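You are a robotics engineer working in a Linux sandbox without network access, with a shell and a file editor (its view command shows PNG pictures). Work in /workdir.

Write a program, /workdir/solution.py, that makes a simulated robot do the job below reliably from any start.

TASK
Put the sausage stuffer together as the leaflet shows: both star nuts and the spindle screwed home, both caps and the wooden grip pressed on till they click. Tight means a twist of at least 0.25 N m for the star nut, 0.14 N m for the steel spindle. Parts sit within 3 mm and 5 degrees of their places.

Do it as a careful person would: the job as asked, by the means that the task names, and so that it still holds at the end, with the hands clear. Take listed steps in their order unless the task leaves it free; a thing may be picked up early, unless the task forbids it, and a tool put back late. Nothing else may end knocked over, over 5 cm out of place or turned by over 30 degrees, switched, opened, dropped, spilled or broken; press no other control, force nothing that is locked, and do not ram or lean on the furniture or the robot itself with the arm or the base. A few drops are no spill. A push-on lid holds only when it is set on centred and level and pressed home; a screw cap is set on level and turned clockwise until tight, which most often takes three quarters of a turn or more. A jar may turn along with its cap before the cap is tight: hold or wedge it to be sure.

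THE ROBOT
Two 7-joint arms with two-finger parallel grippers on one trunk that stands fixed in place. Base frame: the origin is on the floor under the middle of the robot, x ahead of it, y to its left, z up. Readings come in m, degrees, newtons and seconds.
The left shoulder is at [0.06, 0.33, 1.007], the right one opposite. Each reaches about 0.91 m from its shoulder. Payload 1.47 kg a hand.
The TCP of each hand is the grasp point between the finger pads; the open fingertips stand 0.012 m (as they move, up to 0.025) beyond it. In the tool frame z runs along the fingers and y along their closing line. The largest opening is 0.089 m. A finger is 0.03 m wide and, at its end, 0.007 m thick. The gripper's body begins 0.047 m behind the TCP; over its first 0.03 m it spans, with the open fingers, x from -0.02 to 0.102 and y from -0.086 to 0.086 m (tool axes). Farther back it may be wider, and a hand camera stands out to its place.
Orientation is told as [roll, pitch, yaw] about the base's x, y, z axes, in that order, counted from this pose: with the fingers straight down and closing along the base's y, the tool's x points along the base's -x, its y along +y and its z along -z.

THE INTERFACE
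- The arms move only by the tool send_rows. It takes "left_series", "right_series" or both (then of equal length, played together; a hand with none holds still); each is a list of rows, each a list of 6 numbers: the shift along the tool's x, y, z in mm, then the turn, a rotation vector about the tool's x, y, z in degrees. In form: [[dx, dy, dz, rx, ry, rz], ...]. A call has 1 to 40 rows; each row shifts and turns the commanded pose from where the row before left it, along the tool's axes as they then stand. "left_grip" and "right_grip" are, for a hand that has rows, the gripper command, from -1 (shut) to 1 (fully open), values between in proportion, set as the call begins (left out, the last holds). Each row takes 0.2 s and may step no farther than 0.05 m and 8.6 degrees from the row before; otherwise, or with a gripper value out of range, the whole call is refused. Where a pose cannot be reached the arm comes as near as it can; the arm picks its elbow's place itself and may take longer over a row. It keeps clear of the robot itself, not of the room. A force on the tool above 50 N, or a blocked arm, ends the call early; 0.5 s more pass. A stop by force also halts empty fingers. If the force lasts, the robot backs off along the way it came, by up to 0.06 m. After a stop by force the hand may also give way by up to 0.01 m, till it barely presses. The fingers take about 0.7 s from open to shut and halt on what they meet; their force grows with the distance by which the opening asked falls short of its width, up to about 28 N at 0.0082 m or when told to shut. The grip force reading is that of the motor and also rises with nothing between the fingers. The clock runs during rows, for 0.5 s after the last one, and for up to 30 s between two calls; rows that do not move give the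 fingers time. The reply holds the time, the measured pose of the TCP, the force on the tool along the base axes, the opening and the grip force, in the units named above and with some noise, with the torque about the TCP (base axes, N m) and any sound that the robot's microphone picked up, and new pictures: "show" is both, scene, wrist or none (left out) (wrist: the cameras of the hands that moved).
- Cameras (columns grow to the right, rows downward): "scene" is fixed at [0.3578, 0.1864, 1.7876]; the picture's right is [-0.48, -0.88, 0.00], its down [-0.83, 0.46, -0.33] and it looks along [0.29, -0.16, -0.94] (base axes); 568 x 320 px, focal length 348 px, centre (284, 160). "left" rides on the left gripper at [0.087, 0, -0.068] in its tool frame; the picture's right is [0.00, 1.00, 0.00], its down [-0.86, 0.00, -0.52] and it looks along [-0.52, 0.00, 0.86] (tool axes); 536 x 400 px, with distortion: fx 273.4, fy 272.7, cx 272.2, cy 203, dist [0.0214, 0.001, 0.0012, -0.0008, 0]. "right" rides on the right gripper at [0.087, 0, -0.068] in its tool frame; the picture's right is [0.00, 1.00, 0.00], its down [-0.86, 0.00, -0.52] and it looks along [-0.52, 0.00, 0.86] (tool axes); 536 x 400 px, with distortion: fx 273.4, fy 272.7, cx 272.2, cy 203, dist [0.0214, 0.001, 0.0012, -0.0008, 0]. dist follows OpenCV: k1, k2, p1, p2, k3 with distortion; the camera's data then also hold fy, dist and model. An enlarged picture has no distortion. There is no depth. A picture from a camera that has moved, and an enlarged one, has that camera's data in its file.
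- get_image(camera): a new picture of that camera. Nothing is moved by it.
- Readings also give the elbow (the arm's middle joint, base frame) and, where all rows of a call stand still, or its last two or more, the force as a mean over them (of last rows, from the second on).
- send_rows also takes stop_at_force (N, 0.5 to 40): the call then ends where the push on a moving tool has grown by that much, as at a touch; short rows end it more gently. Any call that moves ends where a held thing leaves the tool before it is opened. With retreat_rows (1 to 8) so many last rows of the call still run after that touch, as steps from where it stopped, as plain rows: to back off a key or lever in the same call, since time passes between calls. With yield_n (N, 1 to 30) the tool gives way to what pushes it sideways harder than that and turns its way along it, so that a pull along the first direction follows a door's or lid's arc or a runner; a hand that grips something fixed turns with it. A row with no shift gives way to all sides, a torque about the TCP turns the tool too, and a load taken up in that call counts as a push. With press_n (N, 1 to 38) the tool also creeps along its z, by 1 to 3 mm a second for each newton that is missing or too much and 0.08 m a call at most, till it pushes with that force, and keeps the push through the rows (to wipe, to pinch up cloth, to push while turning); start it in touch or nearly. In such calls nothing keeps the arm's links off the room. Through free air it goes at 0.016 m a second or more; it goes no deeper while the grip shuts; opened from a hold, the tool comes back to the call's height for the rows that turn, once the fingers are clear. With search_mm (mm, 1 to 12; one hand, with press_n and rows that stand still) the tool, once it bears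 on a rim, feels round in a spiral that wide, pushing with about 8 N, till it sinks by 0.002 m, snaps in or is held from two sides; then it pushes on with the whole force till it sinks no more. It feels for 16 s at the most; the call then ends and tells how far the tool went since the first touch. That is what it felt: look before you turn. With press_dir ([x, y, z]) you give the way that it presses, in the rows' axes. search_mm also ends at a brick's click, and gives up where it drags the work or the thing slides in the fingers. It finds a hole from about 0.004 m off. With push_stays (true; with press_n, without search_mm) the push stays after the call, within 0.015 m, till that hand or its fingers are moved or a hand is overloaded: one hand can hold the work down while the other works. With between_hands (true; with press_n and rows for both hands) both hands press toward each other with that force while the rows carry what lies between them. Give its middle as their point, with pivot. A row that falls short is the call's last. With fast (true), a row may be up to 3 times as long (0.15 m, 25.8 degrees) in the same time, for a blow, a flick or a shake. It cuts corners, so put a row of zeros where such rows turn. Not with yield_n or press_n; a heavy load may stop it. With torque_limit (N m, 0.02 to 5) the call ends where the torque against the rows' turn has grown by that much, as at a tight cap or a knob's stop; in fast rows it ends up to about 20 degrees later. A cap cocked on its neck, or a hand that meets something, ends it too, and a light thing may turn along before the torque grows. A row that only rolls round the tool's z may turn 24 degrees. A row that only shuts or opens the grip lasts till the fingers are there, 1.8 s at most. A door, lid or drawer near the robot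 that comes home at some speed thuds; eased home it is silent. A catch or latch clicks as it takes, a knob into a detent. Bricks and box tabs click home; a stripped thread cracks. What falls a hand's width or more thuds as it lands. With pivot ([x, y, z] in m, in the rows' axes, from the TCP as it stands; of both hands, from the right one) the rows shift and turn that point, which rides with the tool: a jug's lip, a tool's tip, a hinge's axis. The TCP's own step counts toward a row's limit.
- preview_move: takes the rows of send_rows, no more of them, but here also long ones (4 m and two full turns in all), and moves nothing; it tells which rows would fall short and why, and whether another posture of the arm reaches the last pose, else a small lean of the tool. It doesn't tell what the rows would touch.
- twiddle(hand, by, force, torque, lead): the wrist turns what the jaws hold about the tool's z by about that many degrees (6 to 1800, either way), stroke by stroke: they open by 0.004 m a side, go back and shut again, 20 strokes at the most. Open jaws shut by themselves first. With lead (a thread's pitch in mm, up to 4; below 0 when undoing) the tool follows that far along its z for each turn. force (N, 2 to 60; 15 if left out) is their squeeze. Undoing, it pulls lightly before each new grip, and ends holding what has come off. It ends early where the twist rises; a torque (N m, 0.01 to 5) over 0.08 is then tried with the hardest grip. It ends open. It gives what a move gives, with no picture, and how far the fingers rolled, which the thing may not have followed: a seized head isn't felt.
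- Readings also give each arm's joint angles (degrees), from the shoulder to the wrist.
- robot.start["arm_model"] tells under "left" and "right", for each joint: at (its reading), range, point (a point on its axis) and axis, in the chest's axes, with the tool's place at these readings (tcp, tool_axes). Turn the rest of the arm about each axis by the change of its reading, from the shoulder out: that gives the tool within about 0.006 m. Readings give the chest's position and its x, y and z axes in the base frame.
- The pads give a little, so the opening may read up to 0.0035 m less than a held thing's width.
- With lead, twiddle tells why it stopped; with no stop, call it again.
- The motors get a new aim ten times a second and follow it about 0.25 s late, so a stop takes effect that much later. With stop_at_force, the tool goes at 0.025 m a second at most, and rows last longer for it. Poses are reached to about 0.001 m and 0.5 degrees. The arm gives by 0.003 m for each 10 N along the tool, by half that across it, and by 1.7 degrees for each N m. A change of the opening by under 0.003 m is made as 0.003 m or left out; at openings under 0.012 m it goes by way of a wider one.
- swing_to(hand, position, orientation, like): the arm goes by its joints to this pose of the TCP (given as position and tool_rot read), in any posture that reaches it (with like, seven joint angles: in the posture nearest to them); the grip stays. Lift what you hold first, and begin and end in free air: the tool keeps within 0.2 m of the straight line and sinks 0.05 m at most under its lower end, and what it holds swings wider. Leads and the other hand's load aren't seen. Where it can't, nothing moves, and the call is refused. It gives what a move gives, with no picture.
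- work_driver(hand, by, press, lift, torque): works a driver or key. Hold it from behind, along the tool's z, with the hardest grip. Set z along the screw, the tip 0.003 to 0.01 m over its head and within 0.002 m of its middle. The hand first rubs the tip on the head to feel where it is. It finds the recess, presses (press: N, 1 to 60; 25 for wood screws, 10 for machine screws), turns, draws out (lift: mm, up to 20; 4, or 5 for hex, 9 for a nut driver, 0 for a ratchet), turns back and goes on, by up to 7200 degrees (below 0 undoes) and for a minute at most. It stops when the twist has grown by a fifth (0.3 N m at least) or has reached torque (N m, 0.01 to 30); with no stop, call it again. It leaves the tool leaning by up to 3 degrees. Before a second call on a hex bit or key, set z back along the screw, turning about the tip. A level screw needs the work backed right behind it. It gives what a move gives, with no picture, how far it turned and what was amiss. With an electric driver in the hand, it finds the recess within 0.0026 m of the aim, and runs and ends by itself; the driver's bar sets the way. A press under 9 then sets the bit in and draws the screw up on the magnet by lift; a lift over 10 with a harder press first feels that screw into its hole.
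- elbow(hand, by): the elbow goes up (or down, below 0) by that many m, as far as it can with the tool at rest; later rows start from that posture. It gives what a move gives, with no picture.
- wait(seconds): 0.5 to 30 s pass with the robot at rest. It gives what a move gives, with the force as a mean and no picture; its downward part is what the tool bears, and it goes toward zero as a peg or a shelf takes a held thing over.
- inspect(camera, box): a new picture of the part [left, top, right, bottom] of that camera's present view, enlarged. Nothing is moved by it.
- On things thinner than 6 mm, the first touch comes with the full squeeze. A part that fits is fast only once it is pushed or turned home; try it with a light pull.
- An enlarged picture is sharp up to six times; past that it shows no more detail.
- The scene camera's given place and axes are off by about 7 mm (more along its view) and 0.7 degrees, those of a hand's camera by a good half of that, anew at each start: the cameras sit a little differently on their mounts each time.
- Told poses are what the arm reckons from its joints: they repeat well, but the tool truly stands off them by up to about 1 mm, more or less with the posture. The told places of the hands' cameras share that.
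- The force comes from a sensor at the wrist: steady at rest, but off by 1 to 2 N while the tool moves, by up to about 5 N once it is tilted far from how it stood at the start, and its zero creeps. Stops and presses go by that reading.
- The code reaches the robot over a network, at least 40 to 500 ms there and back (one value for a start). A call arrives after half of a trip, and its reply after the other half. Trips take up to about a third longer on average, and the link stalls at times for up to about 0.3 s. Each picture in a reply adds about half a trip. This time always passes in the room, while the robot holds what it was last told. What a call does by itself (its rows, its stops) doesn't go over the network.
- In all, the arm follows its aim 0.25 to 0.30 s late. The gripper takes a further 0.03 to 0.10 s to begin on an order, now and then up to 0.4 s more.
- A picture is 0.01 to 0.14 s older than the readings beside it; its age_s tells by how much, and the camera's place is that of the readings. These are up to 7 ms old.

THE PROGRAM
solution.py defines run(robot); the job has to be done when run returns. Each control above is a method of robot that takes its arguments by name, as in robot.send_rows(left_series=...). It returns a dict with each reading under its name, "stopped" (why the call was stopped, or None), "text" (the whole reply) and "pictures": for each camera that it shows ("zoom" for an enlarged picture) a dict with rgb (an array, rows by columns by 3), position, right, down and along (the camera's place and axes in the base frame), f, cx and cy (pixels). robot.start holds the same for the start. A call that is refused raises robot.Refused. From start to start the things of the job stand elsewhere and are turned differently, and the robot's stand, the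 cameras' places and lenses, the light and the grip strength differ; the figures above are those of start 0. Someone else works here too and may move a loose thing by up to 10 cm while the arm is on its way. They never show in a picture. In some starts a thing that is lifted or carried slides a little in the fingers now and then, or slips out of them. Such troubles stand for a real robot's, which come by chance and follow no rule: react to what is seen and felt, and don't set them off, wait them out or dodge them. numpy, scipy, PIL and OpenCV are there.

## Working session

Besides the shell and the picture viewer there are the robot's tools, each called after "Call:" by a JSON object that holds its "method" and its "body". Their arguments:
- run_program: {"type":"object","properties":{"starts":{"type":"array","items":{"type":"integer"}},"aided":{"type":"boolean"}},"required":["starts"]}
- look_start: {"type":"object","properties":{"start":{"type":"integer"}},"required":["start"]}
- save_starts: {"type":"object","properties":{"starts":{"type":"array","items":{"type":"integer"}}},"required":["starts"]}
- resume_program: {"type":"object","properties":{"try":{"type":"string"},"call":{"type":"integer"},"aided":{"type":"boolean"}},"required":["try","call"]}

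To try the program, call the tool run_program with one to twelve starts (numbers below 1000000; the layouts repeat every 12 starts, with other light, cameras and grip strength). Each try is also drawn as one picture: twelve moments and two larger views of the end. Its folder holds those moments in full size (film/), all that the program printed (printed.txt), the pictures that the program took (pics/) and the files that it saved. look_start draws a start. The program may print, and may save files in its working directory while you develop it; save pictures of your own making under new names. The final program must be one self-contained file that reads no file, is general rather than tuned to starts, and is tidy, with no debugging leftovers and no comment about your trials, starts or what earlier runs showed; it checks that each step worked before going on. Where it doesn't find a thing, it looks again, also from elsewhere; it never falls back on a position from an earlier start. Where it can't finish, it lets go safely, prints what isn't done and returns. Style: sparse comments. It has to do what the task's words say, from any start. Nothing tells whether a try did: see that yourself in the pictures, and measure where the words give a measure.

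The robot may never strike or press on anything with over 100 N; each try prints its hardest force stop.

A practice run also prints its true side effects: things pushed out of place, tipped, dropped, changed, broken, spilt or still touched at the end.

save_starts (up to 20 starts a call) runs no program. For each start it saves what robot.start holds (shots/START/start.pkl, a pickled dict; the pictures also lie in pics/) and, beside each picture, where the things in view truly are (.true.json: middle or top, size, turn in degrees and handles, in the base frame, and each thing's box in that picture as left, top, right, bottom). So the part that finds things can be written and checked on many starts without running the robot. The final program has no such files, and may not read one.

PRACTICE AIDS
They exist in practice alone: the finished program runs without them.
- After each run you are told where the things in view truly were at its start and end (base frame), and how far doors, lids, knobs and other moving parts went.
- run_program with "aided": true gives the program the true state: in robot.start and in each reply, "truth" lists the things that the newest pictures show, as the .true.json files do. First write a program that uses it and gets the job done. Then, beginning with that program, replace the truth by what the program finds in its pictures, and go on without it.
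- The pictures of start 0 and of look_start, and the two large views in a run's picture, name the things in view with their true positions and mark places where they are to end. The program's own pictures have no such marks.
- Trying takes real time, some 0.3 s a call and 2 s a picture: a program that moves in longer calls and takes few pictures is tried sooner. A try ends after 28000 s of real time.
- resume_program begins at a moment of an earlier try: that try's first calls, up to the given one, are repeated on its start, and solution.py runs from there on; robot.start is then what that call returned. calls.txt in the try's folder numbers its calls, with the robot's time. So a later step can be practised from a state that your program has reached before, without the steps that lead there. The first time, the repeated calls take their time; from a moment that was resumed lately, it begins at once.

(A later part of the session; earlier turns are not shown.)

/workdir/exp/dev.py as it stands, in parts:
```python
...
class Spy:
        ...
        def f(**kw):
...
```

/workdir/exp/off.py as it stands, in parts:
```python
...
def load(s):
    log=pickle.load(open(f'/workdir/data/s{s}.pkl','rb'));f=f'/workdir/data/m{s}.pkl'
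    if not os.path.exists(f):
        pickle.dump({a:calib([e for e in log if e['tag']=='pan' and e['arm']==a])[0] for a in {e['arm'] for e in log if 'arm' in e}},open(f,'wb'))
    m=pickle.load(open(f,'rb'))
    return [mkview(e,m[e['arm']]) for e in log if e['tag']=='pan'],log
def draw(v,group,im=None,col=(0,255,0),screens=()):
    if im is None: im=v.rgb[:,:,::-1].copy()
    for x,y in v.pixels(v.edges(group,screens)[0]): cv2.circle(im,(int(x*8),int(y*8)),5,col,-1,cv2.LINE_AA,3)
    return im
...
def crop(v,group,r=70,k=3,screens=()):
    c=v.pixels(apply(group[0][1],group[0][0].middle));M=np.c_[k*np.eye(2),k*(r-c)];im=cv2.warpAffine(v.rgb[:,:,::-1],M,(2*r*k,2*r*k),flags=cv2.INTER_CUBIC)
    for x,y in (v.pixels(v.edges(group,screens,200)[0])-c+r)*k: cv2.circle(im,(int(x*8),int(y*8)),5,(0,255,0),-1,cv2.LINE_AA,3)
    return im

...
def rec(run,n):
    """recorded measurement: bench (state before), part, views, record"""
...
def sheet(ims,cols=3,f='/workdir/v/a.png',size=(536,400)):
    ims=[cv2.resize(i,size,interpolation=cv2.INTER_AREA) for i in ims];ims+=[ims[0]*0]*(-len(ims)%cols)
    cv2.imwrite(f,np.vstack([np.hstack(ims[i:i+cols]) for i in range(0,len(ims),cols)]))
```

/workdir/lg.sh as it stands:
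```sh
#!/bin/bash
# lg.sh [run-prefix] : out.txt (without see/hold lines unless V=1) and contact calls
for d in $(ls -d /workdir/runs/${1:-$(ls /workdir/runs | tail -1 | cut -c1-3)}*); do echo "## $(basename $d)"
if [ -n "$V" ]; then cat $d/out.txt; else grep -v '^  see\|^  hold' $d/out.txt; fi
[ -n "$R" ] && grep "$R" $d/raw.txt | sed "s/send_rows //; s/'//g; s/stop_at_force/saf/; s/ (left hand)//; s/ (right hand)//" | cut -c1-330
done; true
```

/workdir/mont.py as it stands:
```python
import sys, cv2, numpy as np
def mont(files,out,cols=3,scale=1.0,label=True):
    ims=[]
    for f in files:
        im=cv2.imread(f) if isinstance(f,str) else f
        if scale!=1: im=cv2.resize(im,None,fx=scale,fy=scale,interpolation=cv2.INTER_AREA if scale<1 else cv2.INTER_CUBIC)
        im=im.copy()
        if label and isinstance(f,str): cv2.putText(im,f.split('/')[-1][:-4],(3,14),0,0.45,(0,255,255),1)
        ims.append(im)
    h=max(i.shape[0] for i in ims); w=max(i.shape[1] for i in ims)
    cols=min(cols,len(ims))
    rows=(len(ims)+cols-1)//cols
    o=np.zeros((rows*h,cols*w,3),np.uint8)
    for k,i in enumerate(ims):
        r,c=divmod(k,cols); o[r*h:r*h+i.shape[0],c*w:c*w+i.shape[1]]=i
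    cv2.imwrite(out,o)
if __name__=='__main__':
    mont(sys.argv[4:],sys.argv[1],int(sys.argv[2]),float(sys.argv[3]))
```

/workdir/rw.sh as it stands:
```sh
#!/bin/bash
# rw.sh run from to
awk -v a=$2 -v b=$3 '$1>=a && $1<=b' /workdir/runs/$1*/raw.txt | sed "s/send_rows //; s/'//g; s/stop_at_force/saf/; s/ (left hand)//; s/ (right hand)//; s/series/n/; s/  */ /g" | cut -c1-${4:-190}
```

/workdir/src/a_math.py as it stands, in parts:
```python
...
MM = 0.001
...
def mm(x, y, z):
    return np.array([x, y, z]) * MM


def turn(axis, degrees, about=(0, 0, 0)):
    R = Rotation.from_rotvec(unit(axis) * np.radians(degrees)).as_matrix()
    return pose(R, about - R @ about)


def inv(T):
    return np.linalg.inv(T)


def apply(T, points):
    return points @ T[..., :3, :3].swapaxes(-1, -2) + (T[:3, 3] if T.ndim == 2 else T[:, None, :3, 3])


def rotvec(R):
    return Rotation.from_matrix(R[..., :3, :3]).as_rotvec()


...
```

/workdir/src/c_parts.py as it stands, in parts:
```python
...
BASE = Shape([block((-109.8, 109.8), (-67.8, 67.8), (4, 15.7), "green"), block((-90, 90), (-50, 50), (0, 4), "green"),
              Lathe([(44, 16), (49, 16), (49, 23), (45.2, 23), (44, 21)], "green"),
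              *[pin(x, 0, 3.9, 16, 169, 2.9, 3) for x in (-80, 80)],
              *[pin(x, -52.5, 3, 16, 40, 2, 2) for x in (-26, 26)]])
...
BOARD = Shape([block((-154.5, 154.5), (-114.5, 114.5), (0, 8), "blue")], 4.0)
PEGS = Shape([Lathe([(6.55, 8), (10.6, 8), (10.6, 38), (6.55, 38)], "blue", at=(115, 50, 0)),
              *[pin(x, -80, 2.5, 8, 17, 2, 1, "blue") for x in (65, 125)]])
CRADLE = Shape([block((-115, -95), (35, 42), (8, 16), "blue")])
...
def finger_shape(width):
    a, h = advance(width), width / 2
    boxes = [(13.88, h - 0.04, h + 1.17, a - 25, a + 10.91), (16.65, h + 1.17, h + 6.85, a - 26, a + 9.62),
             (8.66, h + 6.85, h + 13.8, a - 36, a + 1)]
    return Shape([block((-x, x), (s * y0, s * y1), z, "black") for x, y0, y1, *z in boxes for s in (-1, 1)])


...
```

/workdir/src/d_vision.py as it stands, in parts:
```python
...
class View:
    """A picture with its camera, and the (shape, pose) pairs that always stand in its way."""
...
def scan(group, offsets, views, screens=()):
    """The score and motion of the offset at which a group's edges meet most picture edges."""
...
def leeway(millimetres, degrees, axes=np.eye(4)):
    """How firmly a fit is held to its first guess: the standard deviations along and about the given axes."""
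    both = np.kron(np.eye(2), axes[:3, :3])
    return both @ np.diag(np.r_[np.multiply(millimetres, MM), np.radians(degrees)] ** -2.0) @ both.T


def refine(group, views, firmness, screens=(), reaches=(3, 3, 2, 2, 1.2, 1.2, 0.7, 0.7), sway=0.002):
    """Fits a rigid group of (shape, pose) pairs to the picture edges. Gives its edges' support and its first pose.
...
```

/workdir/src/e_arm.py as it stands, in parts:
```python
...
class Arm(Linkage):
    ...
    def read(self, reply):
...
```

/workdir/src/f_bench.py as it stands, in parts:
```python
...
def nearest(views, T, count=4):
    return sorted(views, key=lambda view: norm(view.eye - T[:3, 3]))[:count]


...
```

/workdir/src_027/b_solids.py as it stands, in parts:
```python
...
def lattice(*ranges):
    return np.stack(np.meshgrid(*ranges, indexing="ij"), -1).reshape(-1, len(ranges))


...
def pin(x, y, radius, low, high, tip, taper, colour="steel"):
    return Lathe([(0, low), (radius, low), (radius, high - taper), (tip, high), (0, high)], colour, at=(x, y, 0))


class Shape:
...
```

```bash
cd /workdir && ls runs/028_start153/pics | sed -n 50,70p; V=1 ./lg.sh 028_start154 | sed -n '/pick tube right cost 3.1/,/survey r47/p' | cut -c1-200; ./rw.sh 028_start154 296 350 170; cat exp/why.py exp/show.py
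```

```text
050_zoom.png
051_zoom.json
051_zoom.png
052_zoom.json
052_zoom.png
053_zoom.json
053_zoom.png
057_zoom.json
057_zoom.png
060_zoom.json
060_zoom.png
065_zoom.json
065_zoom.png
069_zoom.json
069_zoom.png
077_zoom.json
077_zoom.png
081_zoom.json
081_zoom.png
096_zoom.json
096_zoom.png
 pick tube right cost 3.1 tilt 45 call 289
  see tube r40 0.78 0.78 [ 0.  -0.1 -0. ] err [-0.  -0.1 -0. ] tilt 0.0/0 yaw -10.8/-90
  hold r41 0.81 w18.0 [-0.1  0.2 -0.2] [-0.   0.4 -0.2] err [ 0.3  0.2 -0.1] tilt 0.2/0 yaw -10.3/-90
  see base r42 0.60 0.60 [-0.3 -0.2 -0. ] err [-0.1 -0.6 -0.8] tilt 0.0/0 yaw -88.3/-88
  hold r43 0.80 w18.0 [0.8 0.  0.9] [ 0.  -0.1  0.1] err [ 1.2  1.8 -0.3] tilt 0.2/3 yaw -28.3/-110
== ck 312 insert tube [609s]
  hold r44 0.83 w17.5 [ 0.6 -0.   0.6] [-0.   0.7 -0. ] err [1.6 3.3 0.4] tilt 0.8/2 yaw -28.4/-110
  hold r45 0.85 w17.5 [0.  0.  0.1] [-0.   0.1 -0.1] err [ 1.4  2.8 -0.5] tilt 0.2/3 yaw -31.1/-113
 lower calls 312 30 off [ -0.6   3.  153.5]
TROUBLE the tube did not go in lower:1601 < insert:1636 < fit:1720
== ck 342 trouble [653s]
  hold r46 0.81 w17.5 [-0.1 -0.   0.2] [0.  0.1 0. ] err [-0.5  3.1 -0.4] tilt 0.2/3 yaw -10.9/-93
 set_down 343 6 
 let_go 342 7 
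mount right [ 0.3 -1.5 -3.3] [ 2.4 -2.6  1.9] 0.92
mount left [-2.4 -0.4 -9.5] [ 2.4 -1.3 -8.5] 0.86
survey r47 missing [] off []
297 {n: 1} t629 [ 730.1 -180.7 890.3] F [-0.8 1.9 -0.1] Mz -0.04 w 28.3 g 0.1 
298 {n: 17, saf: 8} t634 [ 729.7 -180.8 842.1] F [-0.8 2. -0.1] Mz -0.04 w 28.3 g 0.0 
299 {n: 1, grip: -1.0} t635 [ 729.8 -180.8 842.3] F [-0.6 1.9 -0.1] Mz -0.02 w 18.0 g 27.7 
300 wait {seconds: 0.5} t637 [ 729.8 -180.8 842.3] F [-0.6 1.9 -0.1] Mz -0.02 w 18.0 g 28.0 
301 {n: 6, saf: 14} t639 [ 729.8 -180.7 867.5] F [-0.6 1.9 -1.1] Mz -0.02 w 18.0 g 28.2 
302 wait {seconds: 0.5} t640 [ 729.7 -180.7 867.2] F [-0.7 2. -1. ] Mz -0.03 w 18.0 g 28.0 
304 {n: 28} t648 [ 695.5 149.7 1057.5] F [ 0. 1.4 -0.1] Mz 0.0 w 18.0 g 27.8 
305 wait {seconds: 0.5} t650 [ 695.4 149.7 1057.9] F [ 0.2 1.5 -0.3] Mz 0.01 w 18.0 g 27.8 
307 {n: 6} t653 [ 683.9 176.9 1018. ] F [ 0.4 1.4 -0.4] Mz 0.03 w 18.0 g 28.0 
308 wait {seconds: 0.5} t654 [ 683.6 177.2 1018.1] F [0.2 1.4 0. ] Mz 0.01 w 18.0 g 28.1 
310 wait {seconds: 0.5} t656 [ 683.6 177.2 1018.1] F [ 0.2 1.4 -0.1] Mz 0.02 w 18.0 g 27.7 
312 {n: 1} t659 [ 682.7 176.3 1008.8] F [0.4 1.3 0. ] Mz 0.03 w 18.0 g 27.8 
313 {n: 40, saf: 4, yield_n: 2} t661 [ 682.9 175.8 1003.8] F [0.1 1.4 1.2] Mz 0.0 w 18.0 g 28.0 row 6: TOUCH 
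314 {n: 40, saf: 4, yield_n: 2} t662 [ 682.8 175.7 1003.8] F [0.1 1.5 1.7] Mz 0.01 w 17.5 g 27.9 row 4: TOUCH 
315 wait {seconds: 0.5} t664 [ 682.8 175.7 1003.8] F [0. 1.6 0.8] Mz 0.0 w 17.5 g 27.9 
317 {n: 1} t666 [ 684.4 175.7 1005.7] F [ 0.3 1.2 -0.4] Mz 0.03 w 17.5 g 28.4 
318 {n: 40, saf: 4, yield_n: 2} t668 [ 683.6 175.3 1004.1] F [0.1 1.6 0.9] Mz 0.01 w 17.5 g 27.7 row 5: TOUCH 
319 {n: 1} t669 [ 681.7 176.7 1006.6] F [ 0.1 1.7 -0.6] Mz 0.02 w 17.5 g 27.9 
320 {n: 40, saf: 4, yield_n: 2} t671 [ 681.8 176.5 1004.2] F [0. 1.7 1. ] Mz -0.01 w 17.5 g 27.7 row 5: TOUCH 
321 {n: 1} t673 [ 682.9 174.2 1006.3] F [ 0.4 1.3 -0.1] Mz 0.03 w 17.5 g 28.3 
322 {n: 40, saf: 4, yield_n: 2} t675 [ 682.6 174. 1004.2] F [0.6 1.5 1.4] Mz 0.03 w 17.5 g 27.8 row 5: TOUCH 
323 {n: 1} t676 [ 683.9 177.5 1006.5] F [ 0.2 1.2 -0.3] Mz 0.03 w 17.5 g 27.8 
324 {n: 40, saf: 4, yield_n: 2} t678 [ 684. 176.9 1004.1] F [0.4 1.6 1.2] Mz 0.0 w 17.5 g 28.1 row 5: TOUCH 
325 {n: 1} t679 [ 681.1 174.3 1007. ] F [ 0.1 1. -0.4] Mz 0.02 w 17.5 g 27.2 
326 {n: 40, saf: 4, yield_n: 2} t681 [ 681.5 174.7 1004.1] F [0.2 1.6 1. ] Mz 0.02 w 17.5 g 27.8 row 5: TOUCH 
327 {n: 1} t682 [ 684.9 174.4 1006.7] F [ 0.2 1.3 -0.1] Mz 0.02 w 17.5 g 27.9 
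328 {n: 40, saf: 4, yield_n: 2} t684 [ 684.3 174.9 1003.9] F [0.5 1.5 1.3] Mz 0.03 w 17.5 g 27.3 row 5: TOUCH 
329 wait {seconds: 0.5} t686 [ 684.3 174.9 1004. ] F [0.5 1.4 0.9] Mz 0.04 w 17.5 g 27.7 
331 {n: 1} t688 [ 681.8 176.9 1006.7] F [ 0.2 1.3 -0.5] Mz 0.03 w 17.5 g 28.2 
332 {n: 40, saf: 4, yield_n: 2} t690 [ 681.8 176.9 1004. ] F [0.4 1.5 1.2] Mz 0.03 w 17.5 g 28.0 row 5: TOUCH 
333 {n: 1} t691 [ 682.6 173.2 1006.8] F [-0.3 1.6 -0.4] Mz -0.01 w 17.5 g 28.3 
334 {n: 40, saf: 4, yield_n: 2} t693 [ 682.9 173.3 1003.8] F [0. 1.6 1.2] Mz 0.0 w 17.5 g 28.4 row 5: TOUCH 
335 {n: 1} t695 [ 684.3 176.7 1006.8] F [0.3 1.4 0. ] Mz 0.02 w 17.5 g 27.6 
336 {n: 40, saf: 4, yield_n: 2} t697 [ 684.7 176.7 1004. ] F [0.4 1.4 1.2] Mz 0.03 w 17.5 g 27.9 row 6: TOUCH 
337 {n: 1} t698 [ 679.9 175.4 1006.3] F [ 0.3 1.5 -0.3] Mz 0.02 w 17.5 g 27.6 
338 {n: 40, saf: 4, yield_n: 2} t700 [ 679.9 175.4 1004. ] F [0.1 1.5 0.9] Mz 0.01 w 17.5 g 28.2 row 5: TOUCH 
339 {n: 1} t701 [ 684.9 174. 1006.8] F [ 0. 1.5 -0.3] Mz 0.0 w 17.5 g 27.5 
340 {n: 40, saf: 4, yield_n: 2} t703 [ 685.4 173.7 1004.1] F [0.1 1.6 1.2] Mz 0.0 w 17.5 g 27.5 row 5: TOUCH 
341 {n: 1} t704 [ 682.6 177.9 1006.7] F [0.4 0.8 0.1] Mz 0.04 w 17.5 g 27.9 
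342 {n: 40, saf: 4, yield_n: 2} t706 [ 681.9 178.6 1003.8] F [0.6 1.4 1.2] Mz 0.04 w 17.5 g 28.0 row 5: TOUCH 
343 {n: 4} t708 [ 681.4 178.8 1037.2] F [ 0.2 1.3 -0.1] Mz 0.01 w 17.5 g 27.9 
344 {n: 28} t715 [ 730. -182.1 870.9] F [-0.8 2. -0.5] Mz -0.04 w 17.5 g 27.8 
345 wait {seconds: 0.5} t716 [ 730.1 -182.1 871.3] F [-0.9 1.8 -0.6] Mz -0.05 w 17.5 g 28.6 
347 {n: 27, saf: 3} t719 [ 730.8 -181.8 867.8] F [-0.7 2.1 0.1] Mz -0.03 w 17.5 g 28.2 row 6: TOUCH 
348 {n: 1, grip: -0.37} t721 [ 730.8 -181.8 867.8] F [-0.9 1.9 -0.1] Mz -0.05 w 28.1 g 0.1 
349 {n: 4} t723 [ 731. -181.9 900.3] F [-0.6 2. -0.2] Mz -0.02 w 28.1 g 0.1 
350 {n: 16} t727 [ 638.1 -309.4 1047.3] F [ 1.9 -0.4 1.4] Mz 0.1 w 28.1 g 0.1 
__name__='x';exec(open('/workdir/exp/dry.py').read())
s,i=map(int,sys.argv[1:3]);job(s);p=J.parts[i]
for q in J.parts[1:i]: q.parent,q.place=q.host,[s for s in q.seats if not any(o.parent and o.name==q.name and gap(o.place,s)[0]<.02 for o in J.parts)][0]
pl=Planner(J.bench,p);print(p.name,p.pose[:3,3]*1e3,p.pose[:3,2],'host',p.host.pose[:3,3]*1e3,heading(p.host.pose[:3,0]))
cloud=apply(p.pose,p.shape.cloud)
for a in J.arms:
  for g in p.grasps:
    hand=hand_points(g.width,g.opening);pk=pl.cost(a,p.pose@g.poses,hand,.04);u=np.flatnonzero(np.isfinite(pk))
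    ok=[k for k in u if pl.fits(cloud,g,p.pose@g.poses[k])]
    def D(k): G=g.poses[k];return f'{angle(G[:3,2],-Z):.0f}/{G[2,3]*1e3:.0f}'
    print(a.side,'pick',len(u),'fits',len(ok),sorted({D(k) for k in ok}))
    pc=pl.cost(a,(p.host.pose@p.seats)[:,None]@g.poses[:len(g.poses)//(24 if not p.folds else 4)],hand,p.entry+.015).min(0)
    print(' place',sorted({D(k) for k in np.flatnonzero(np.isfinite(pc))}))
"""show.py run:n[:view] ...  -> v/a.png with the fitted outline"""
exec(open('/workdir/exp/off.py').read())
ims=[]
for a in sys.argv[1:]:
    run,n,*k=a.split(':');b,p,vs,d=rec(run,int(n))
    for q,(fitted,T) in zip(b.parts,d['after']['places']): q.parent,q.place=q.host if fitted else None,T
    arm=[x for x in d['after']['arms'] if x[0]==d['after']['active']][0]
    survey=len(vs)>4
    g=b.others() if survey else b.group(p,arm[3]@arm[6]) if d['held'] is p else [(p.shape,p.pose)]
    for v in ([vs[int(k[0])]] if k else vs): ims.append(draw(v,g,screens=[] if survey or d['held'] is p else b.others(p)+b.group(p,p.pose)[1:]))
sheet(ims,*((2,'v/a.png',(1032,760)) if survey else (min(3,len(ims)),)))
```

```bash
cd /workdir && export OMP_NUM_THREADS=1 OPENBLAS_NUM_THREADS=1 && python3 exp/show.py 028_start154:41 028_start154:43 028_start154:46 && python3 - <<'EOF'
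import cv2,numpy as np,glob
a=cv2.imread('/workdir/v/a.png')
fs=sorted(glob.glob('/workdir/runs/028_start153/pics/*.png'));print([f[-12:] for f in fs[22:36]])
b=np.hstack([cv2.resize(cv2.imread(f'/workdir/runs/028_start153/pics/{n}_zoom.png'),(536,400)) for n in ('069','077','081')])
cv2.imwrite('/workdir/v/a.png',np.vstack([a,b]))
EOF
```

```text
['045_zoom.png', '046_zoom.png', '050_zoom.png', '051_zoom.png', '052_zoom.png', '053_zoom.png', '057_zoom.png', '060_zoom.png', '065_zoom.png', '069_zoom.png', '077_zoom.png', '081_zoom.png', '096_zoom.png', '097_zoom.png']
```

View /workdir/v/a.png

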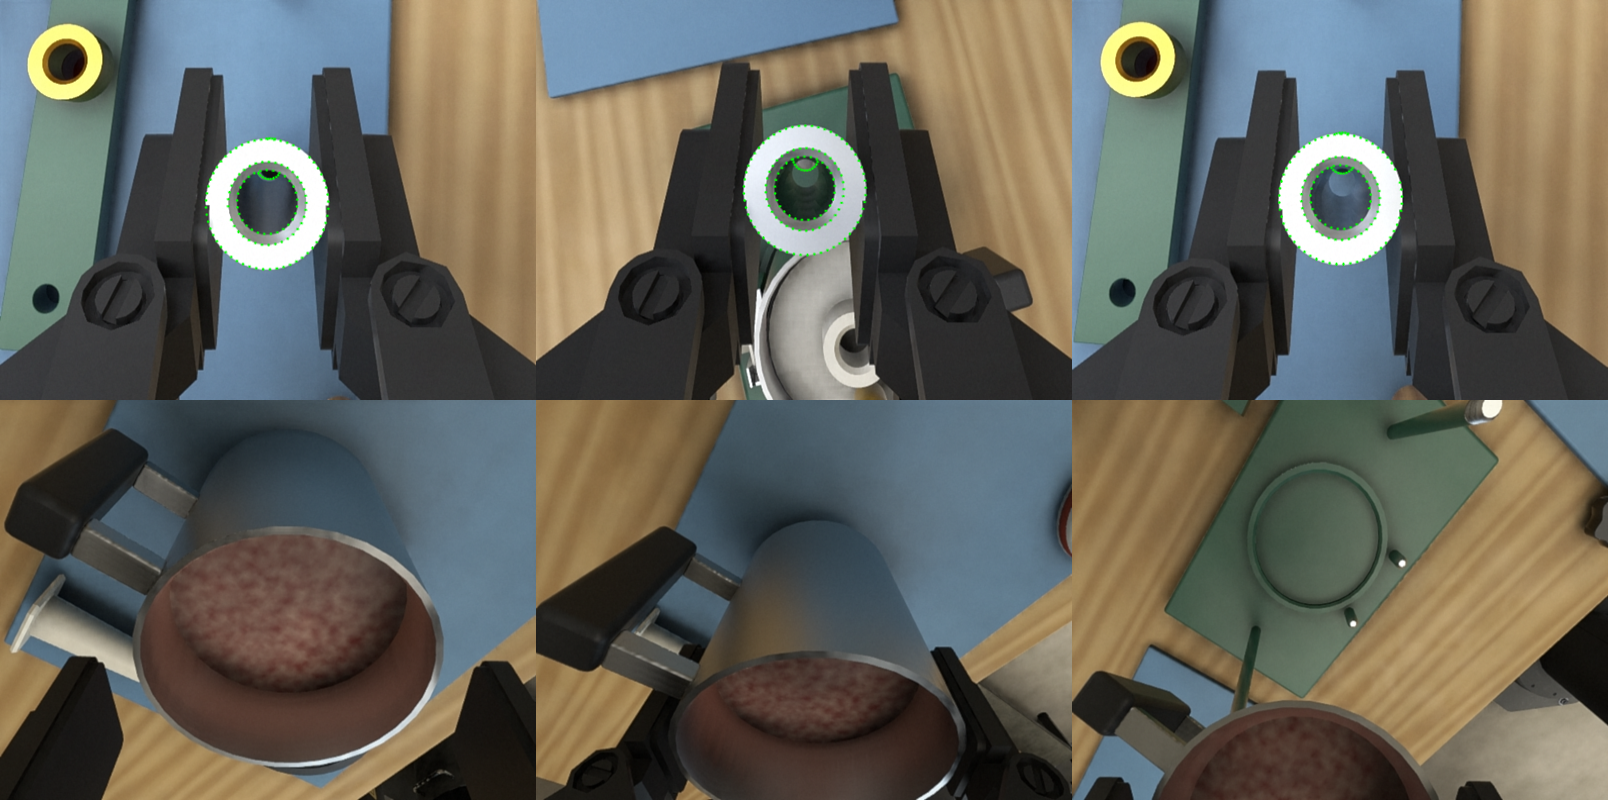

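```bash
cd /workdir && export OMP_NUM_THREADS=1 OPENBLAS_NUM_THREADS=1 && cat > exp/q1.py <<'EOF'
exec(open('/workdir/exp/off.py').read());cv2.setNumThreads(1)
ims=[]
b,p,vs,d=rec('028_start152',72)
T=b.boards[0];print(apply(inv(T),np.array([[.73,-.105,.728],[.73,-.175,.728]]))*1e3)
S=Shape([pin(x,70,3.5,8,33,2.5,2,'blue') for x in (-80,-10)])
for v in nearest(vs,T,3):
    ims.append(crop(v,[(S,T)],r=90,k=4)); 
for v in nearest(vs,T,3):
    ims.append(crop(v,[(Shape([pin(-45,70,.1,20,20.2,.1,.1)]),T)],r=90,k=4)); 
sheet(ims,3,size=(600,600))
EOF
python3 exp/q1.py
```

```text
[[-79.94  70.38   8.27]
 [ -9.94  70.36   8.29]]
```

View /workdir/v/a.png

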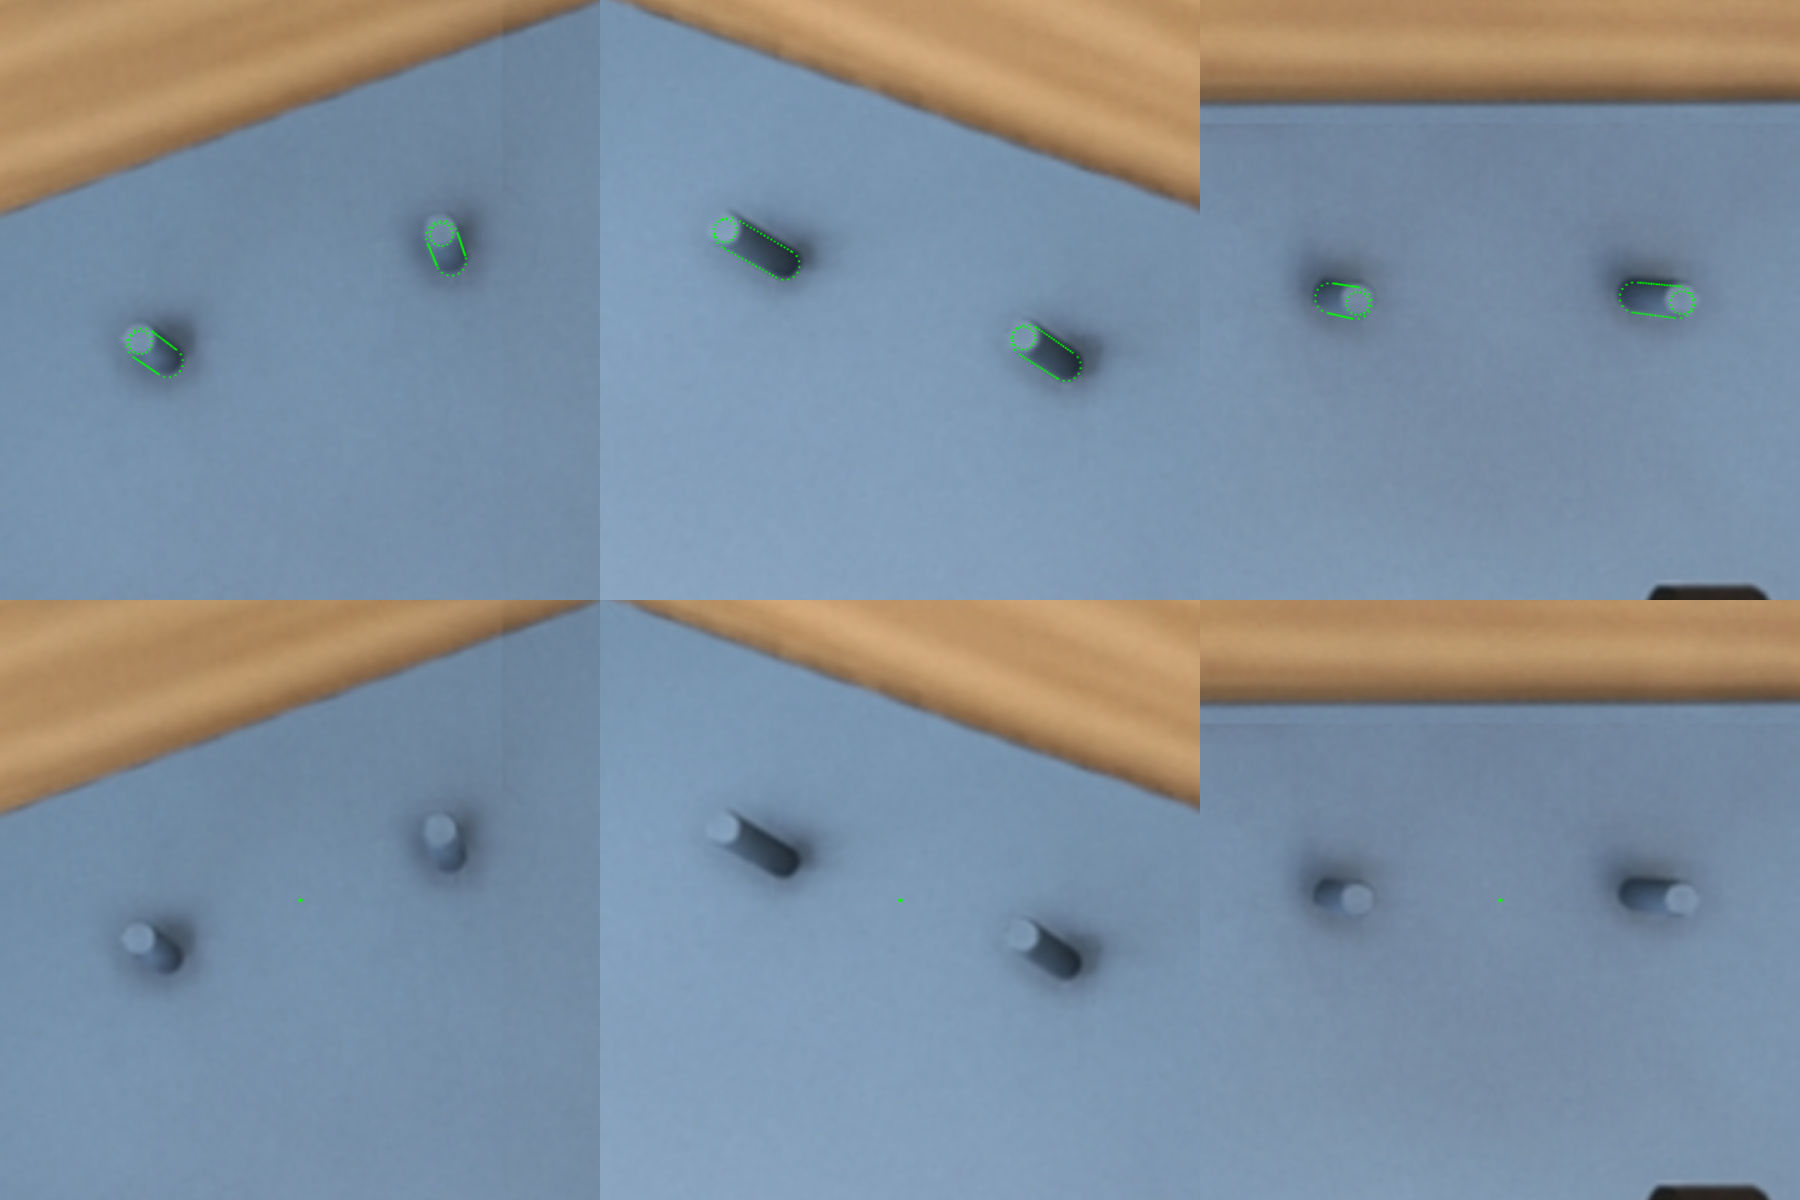

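```bash
cd /workdir && export OMP_NUM_THREADS=1 OPENBLAS_NUM_THREADS=1 && cat > exp/q1.py <<'EOF'
exec(open('/workdir/exp/off.py').read());cv2.setNumThreads(1)
ims=[]
b,p,vs,d=rec('028_start152',72)
for T,S in zip(b.boards,(PEGS,CRADLE)):
  for v in nearest(vs,T,3)[1:]:
    ims.append(crop(v,[(BOARD,T),(S,T)],r=240,k=2)); 
sheet(ims,2,size=(900,900))
EOF
python3 exp/q1.py
```

```text
(no output)
```

View /workdir/v/a.png

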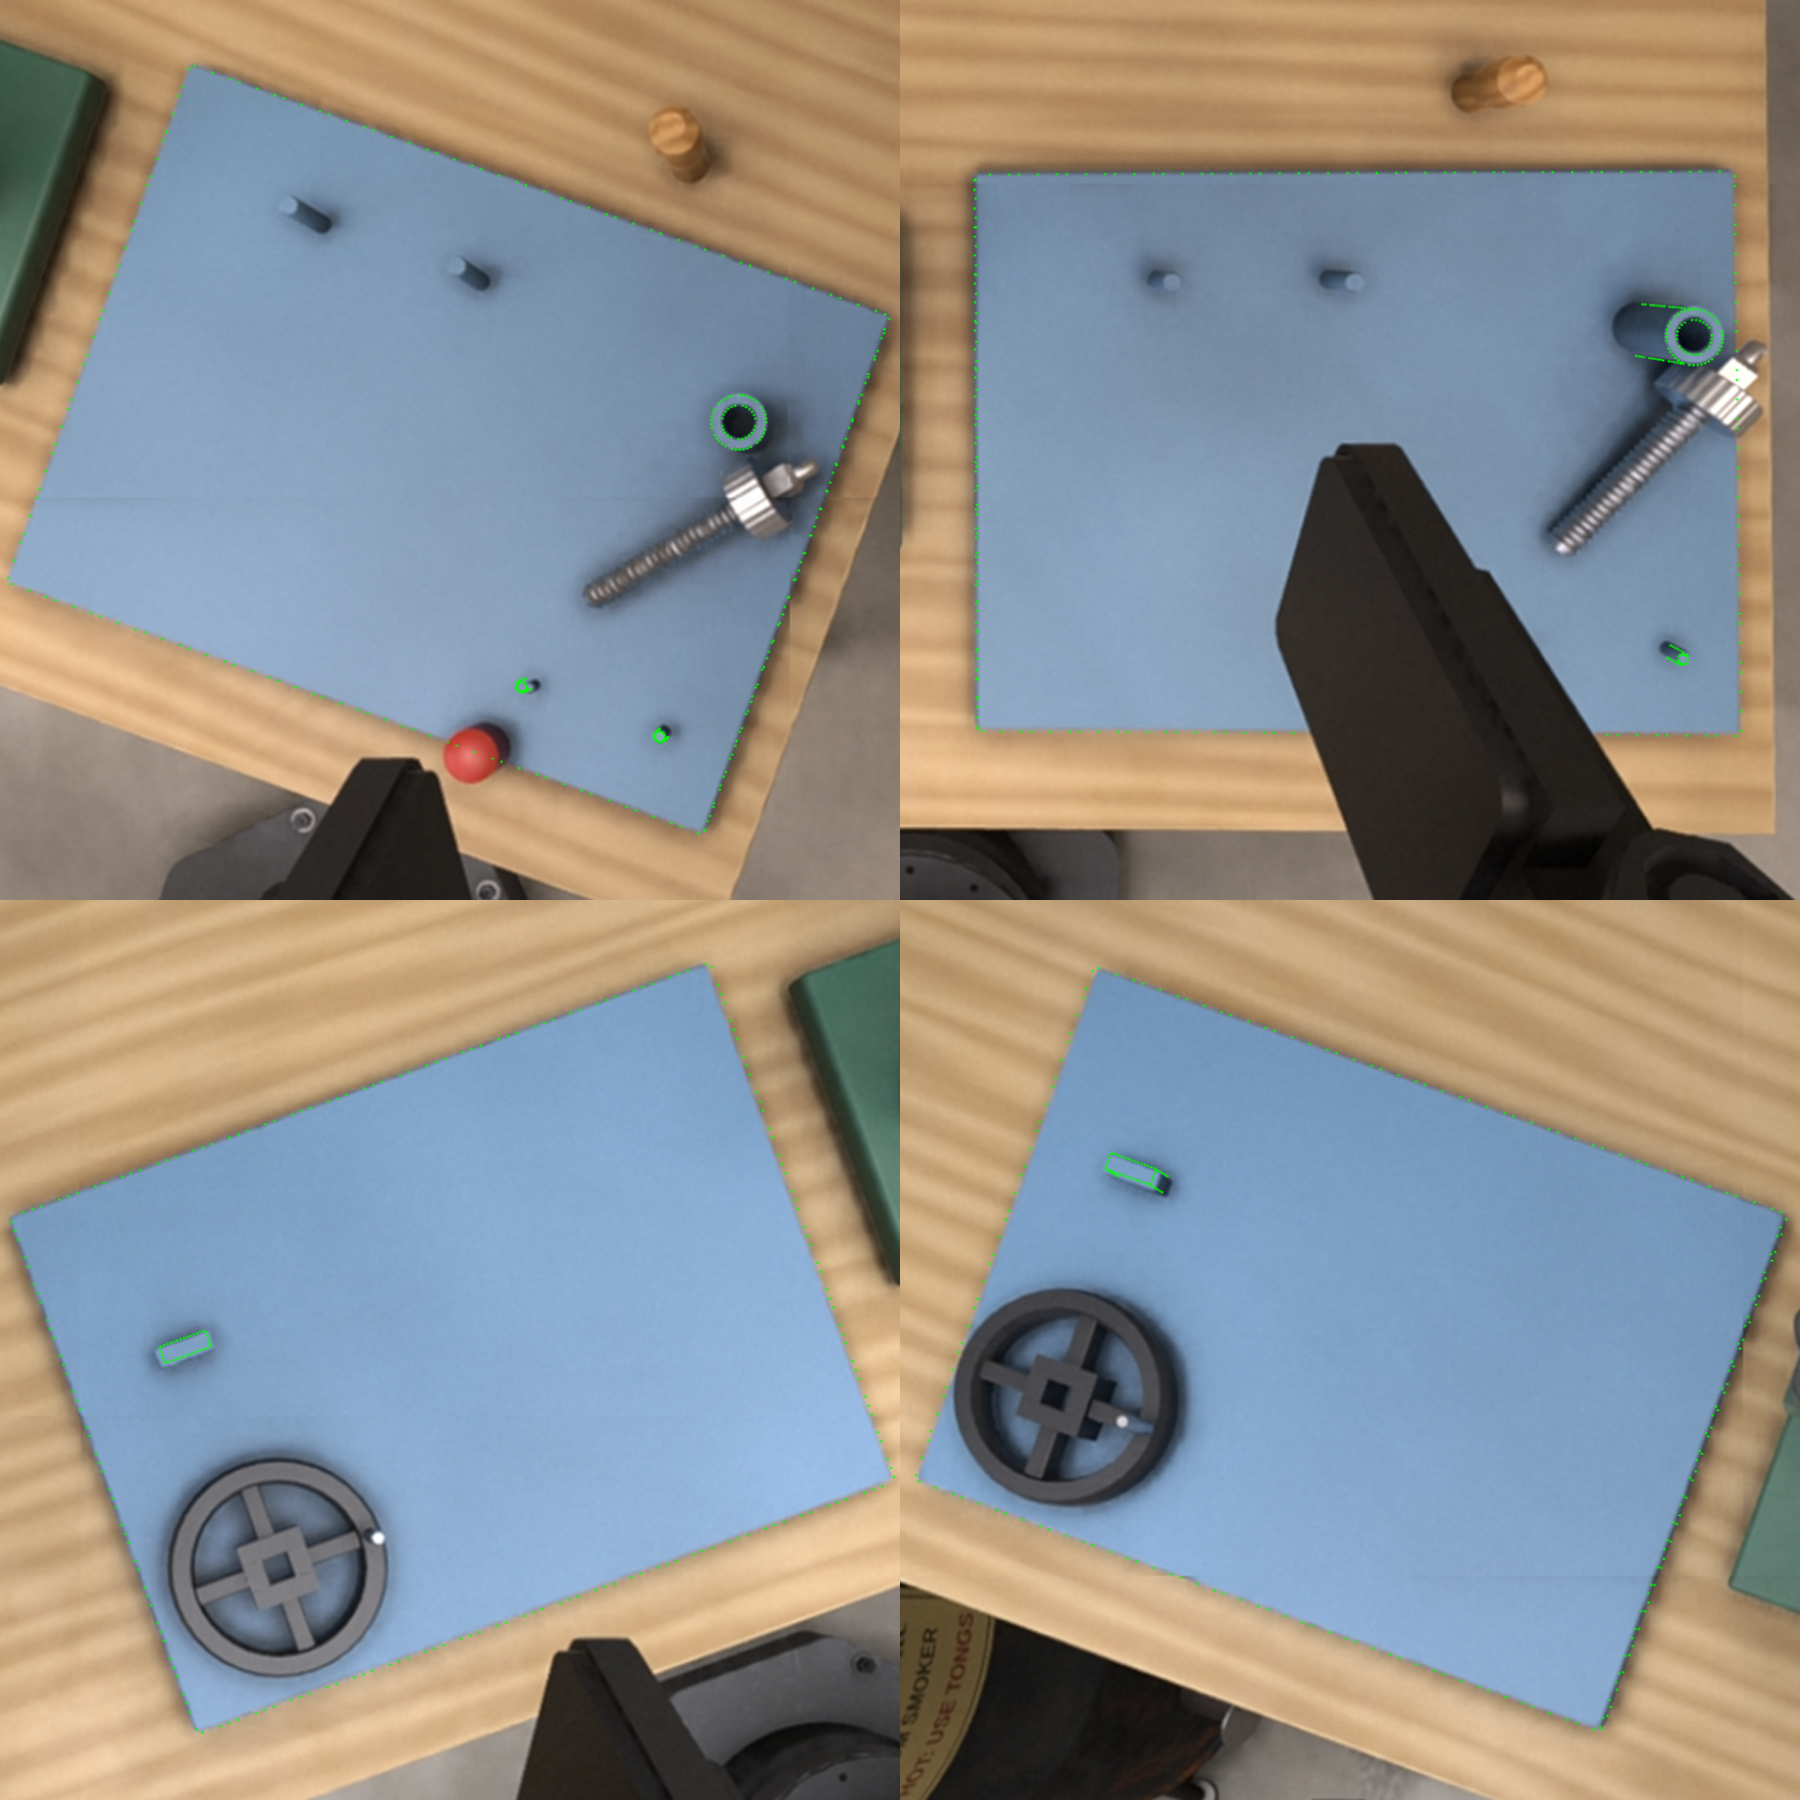

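```bash
cd /workdir && export OMP_NUM_THREADS=1 OPENBLAS_NUM_THREADS=1 && cat runs/028_start153/pics/081_zoom.json; cat > exp/q1.py <<'EOF'
exec(open('/workdir/exp/off.py').read());cv2.setNumThreads(1)
b,p,vs,d=rec('028_start153',4)
arm=[x for x in d['after']['arms'] if x[0]=='left'][0];hold=arm[6];mount=arm[1]
P=pickle.load(open('runs/028_start153/paths.pkl','rb'))
base=apply(b.parts[0].pose,BASE.cloud);base=base[base[:,2]>.76]
from scipy.spatial import cKDTree
tr=cKDTree(base)
for side,q,T,path,q2,tool in P:
    if len(path)==25 and abs(tool[2,3]-.9825)<.001:
        for U in path: print(U[:3,3]*1e3,round(tr.query(apply(U@hold,p.shape.cloud))[0].min()*1e3,1))
        tl=tool
j=json.load(open('runs/028_start153/pics/081_zoom.json'))
pic=dict(rgb=cv2.imread('runs/028_start153/pics/081_zoom.png')[:,:,::-1].copy(),f=j['f'],cx=j['cx'],cy=j['cy'])
v=View(pic,tl@mount,[(finger_shape(84.4),tl)])
span=np.arange(-30,30.1,1.5)*MM;offs=lattice(span,[0],span)@tl[:3,:3].T
R=[]
for sw in range(-60,61,4):
    S=tl@turn(Y,sw)@hold;s,m=scan([(p.shape,S)],offs,[v]);s,T=refine([(p.shape,m@S)],[v],leeway([4,.3,4],[.7,3,1.5],tl),sway=.0005);R.append((s,T))
R.sort(key=lambda r:-r[0])
for s,T in R[:6]: H=inv(tl)@T;print(round(s,2),np.degrees(rotvec(H@inv(hold))),(apply(H,mm(0,0,85))-apply(hold,mm(0,0,85)))*1e3)
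sheet([draw(v,[(p.shape,tl@hold),(BASE,b.parts[0].pose)]),draw(v,[(p.shape,R[0][1])])],2,size=(804,600))
EOF
python3 exp/q1.py
```

```text
{"position": [0.7588, 0.075, 1.0504], "right": [-0.8208, -0.5712, 0.0017], "down": [-0.4891, 0.7045, 0.5142], "along": [-0.2949, 0.4213, -0.8577], "f": 413.7, "cx": 218.8, "cy": 305.0, "age_s": 0.036}[684.52 407.25 832.52] 173.7
[687.03 393.2  832.52] 159.5
[689.54 379.15 832.52] 145.2
[692.05 365.11 832.52] 131.0
[694.56 351.06 832.52] 116.7
[697.07 337.01 851.47] 102.5
[698.32 329.99 862.17] 95.4
[699.58 322.96 872.88] 88.3
[700.83 315.94 883.58] 81.1
[702.08 308.92 894.28] 74.0
[703.34 301.89 904.98] 66.9
[704.59 294.87 915.69] 59.8
[705.85 287.85 926.39] 52.7
[707.1  280.82 937.09] 45.7
[708.36 273.8  947.79] 38.6
[709.61 266.77 958.5 ] 31.5
[712.12 252.73 978.8 ] 21.2
[714.63 238.68 981.83] 14.7
[717.14 224.63 981.83] 14.0
[719.65 210.58 981.83] 14.0
[718.24 197.33 981.82] 14.0
[716.86 184.23 981.82] 14.0
[711.63 172.22 981.81] 14.0
[710.34 159.48 981.81] 14.0
[709.1  146.88 981.8 ] 14.0
0.42 [ -0.04 -33.68   0.89] [-20.95   0.11  31.33]
0.41 [ -0.41 -33.47   0.96] [-21.5   -0.15  31.8 ]
0.4 [-0.04  5.91 -0.01] [-31.39  -0.02 -30.56]
0.39 [ 0.26 -2.95  0.3 ] [-27.07   0.09 -26.86]
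0.34 [  0.19 -47.82   0.7 ] [-20.2    0.21  26.12]
0.34 [0.12 1.16 0.16] [-27.62   0.03 -28.86]
```

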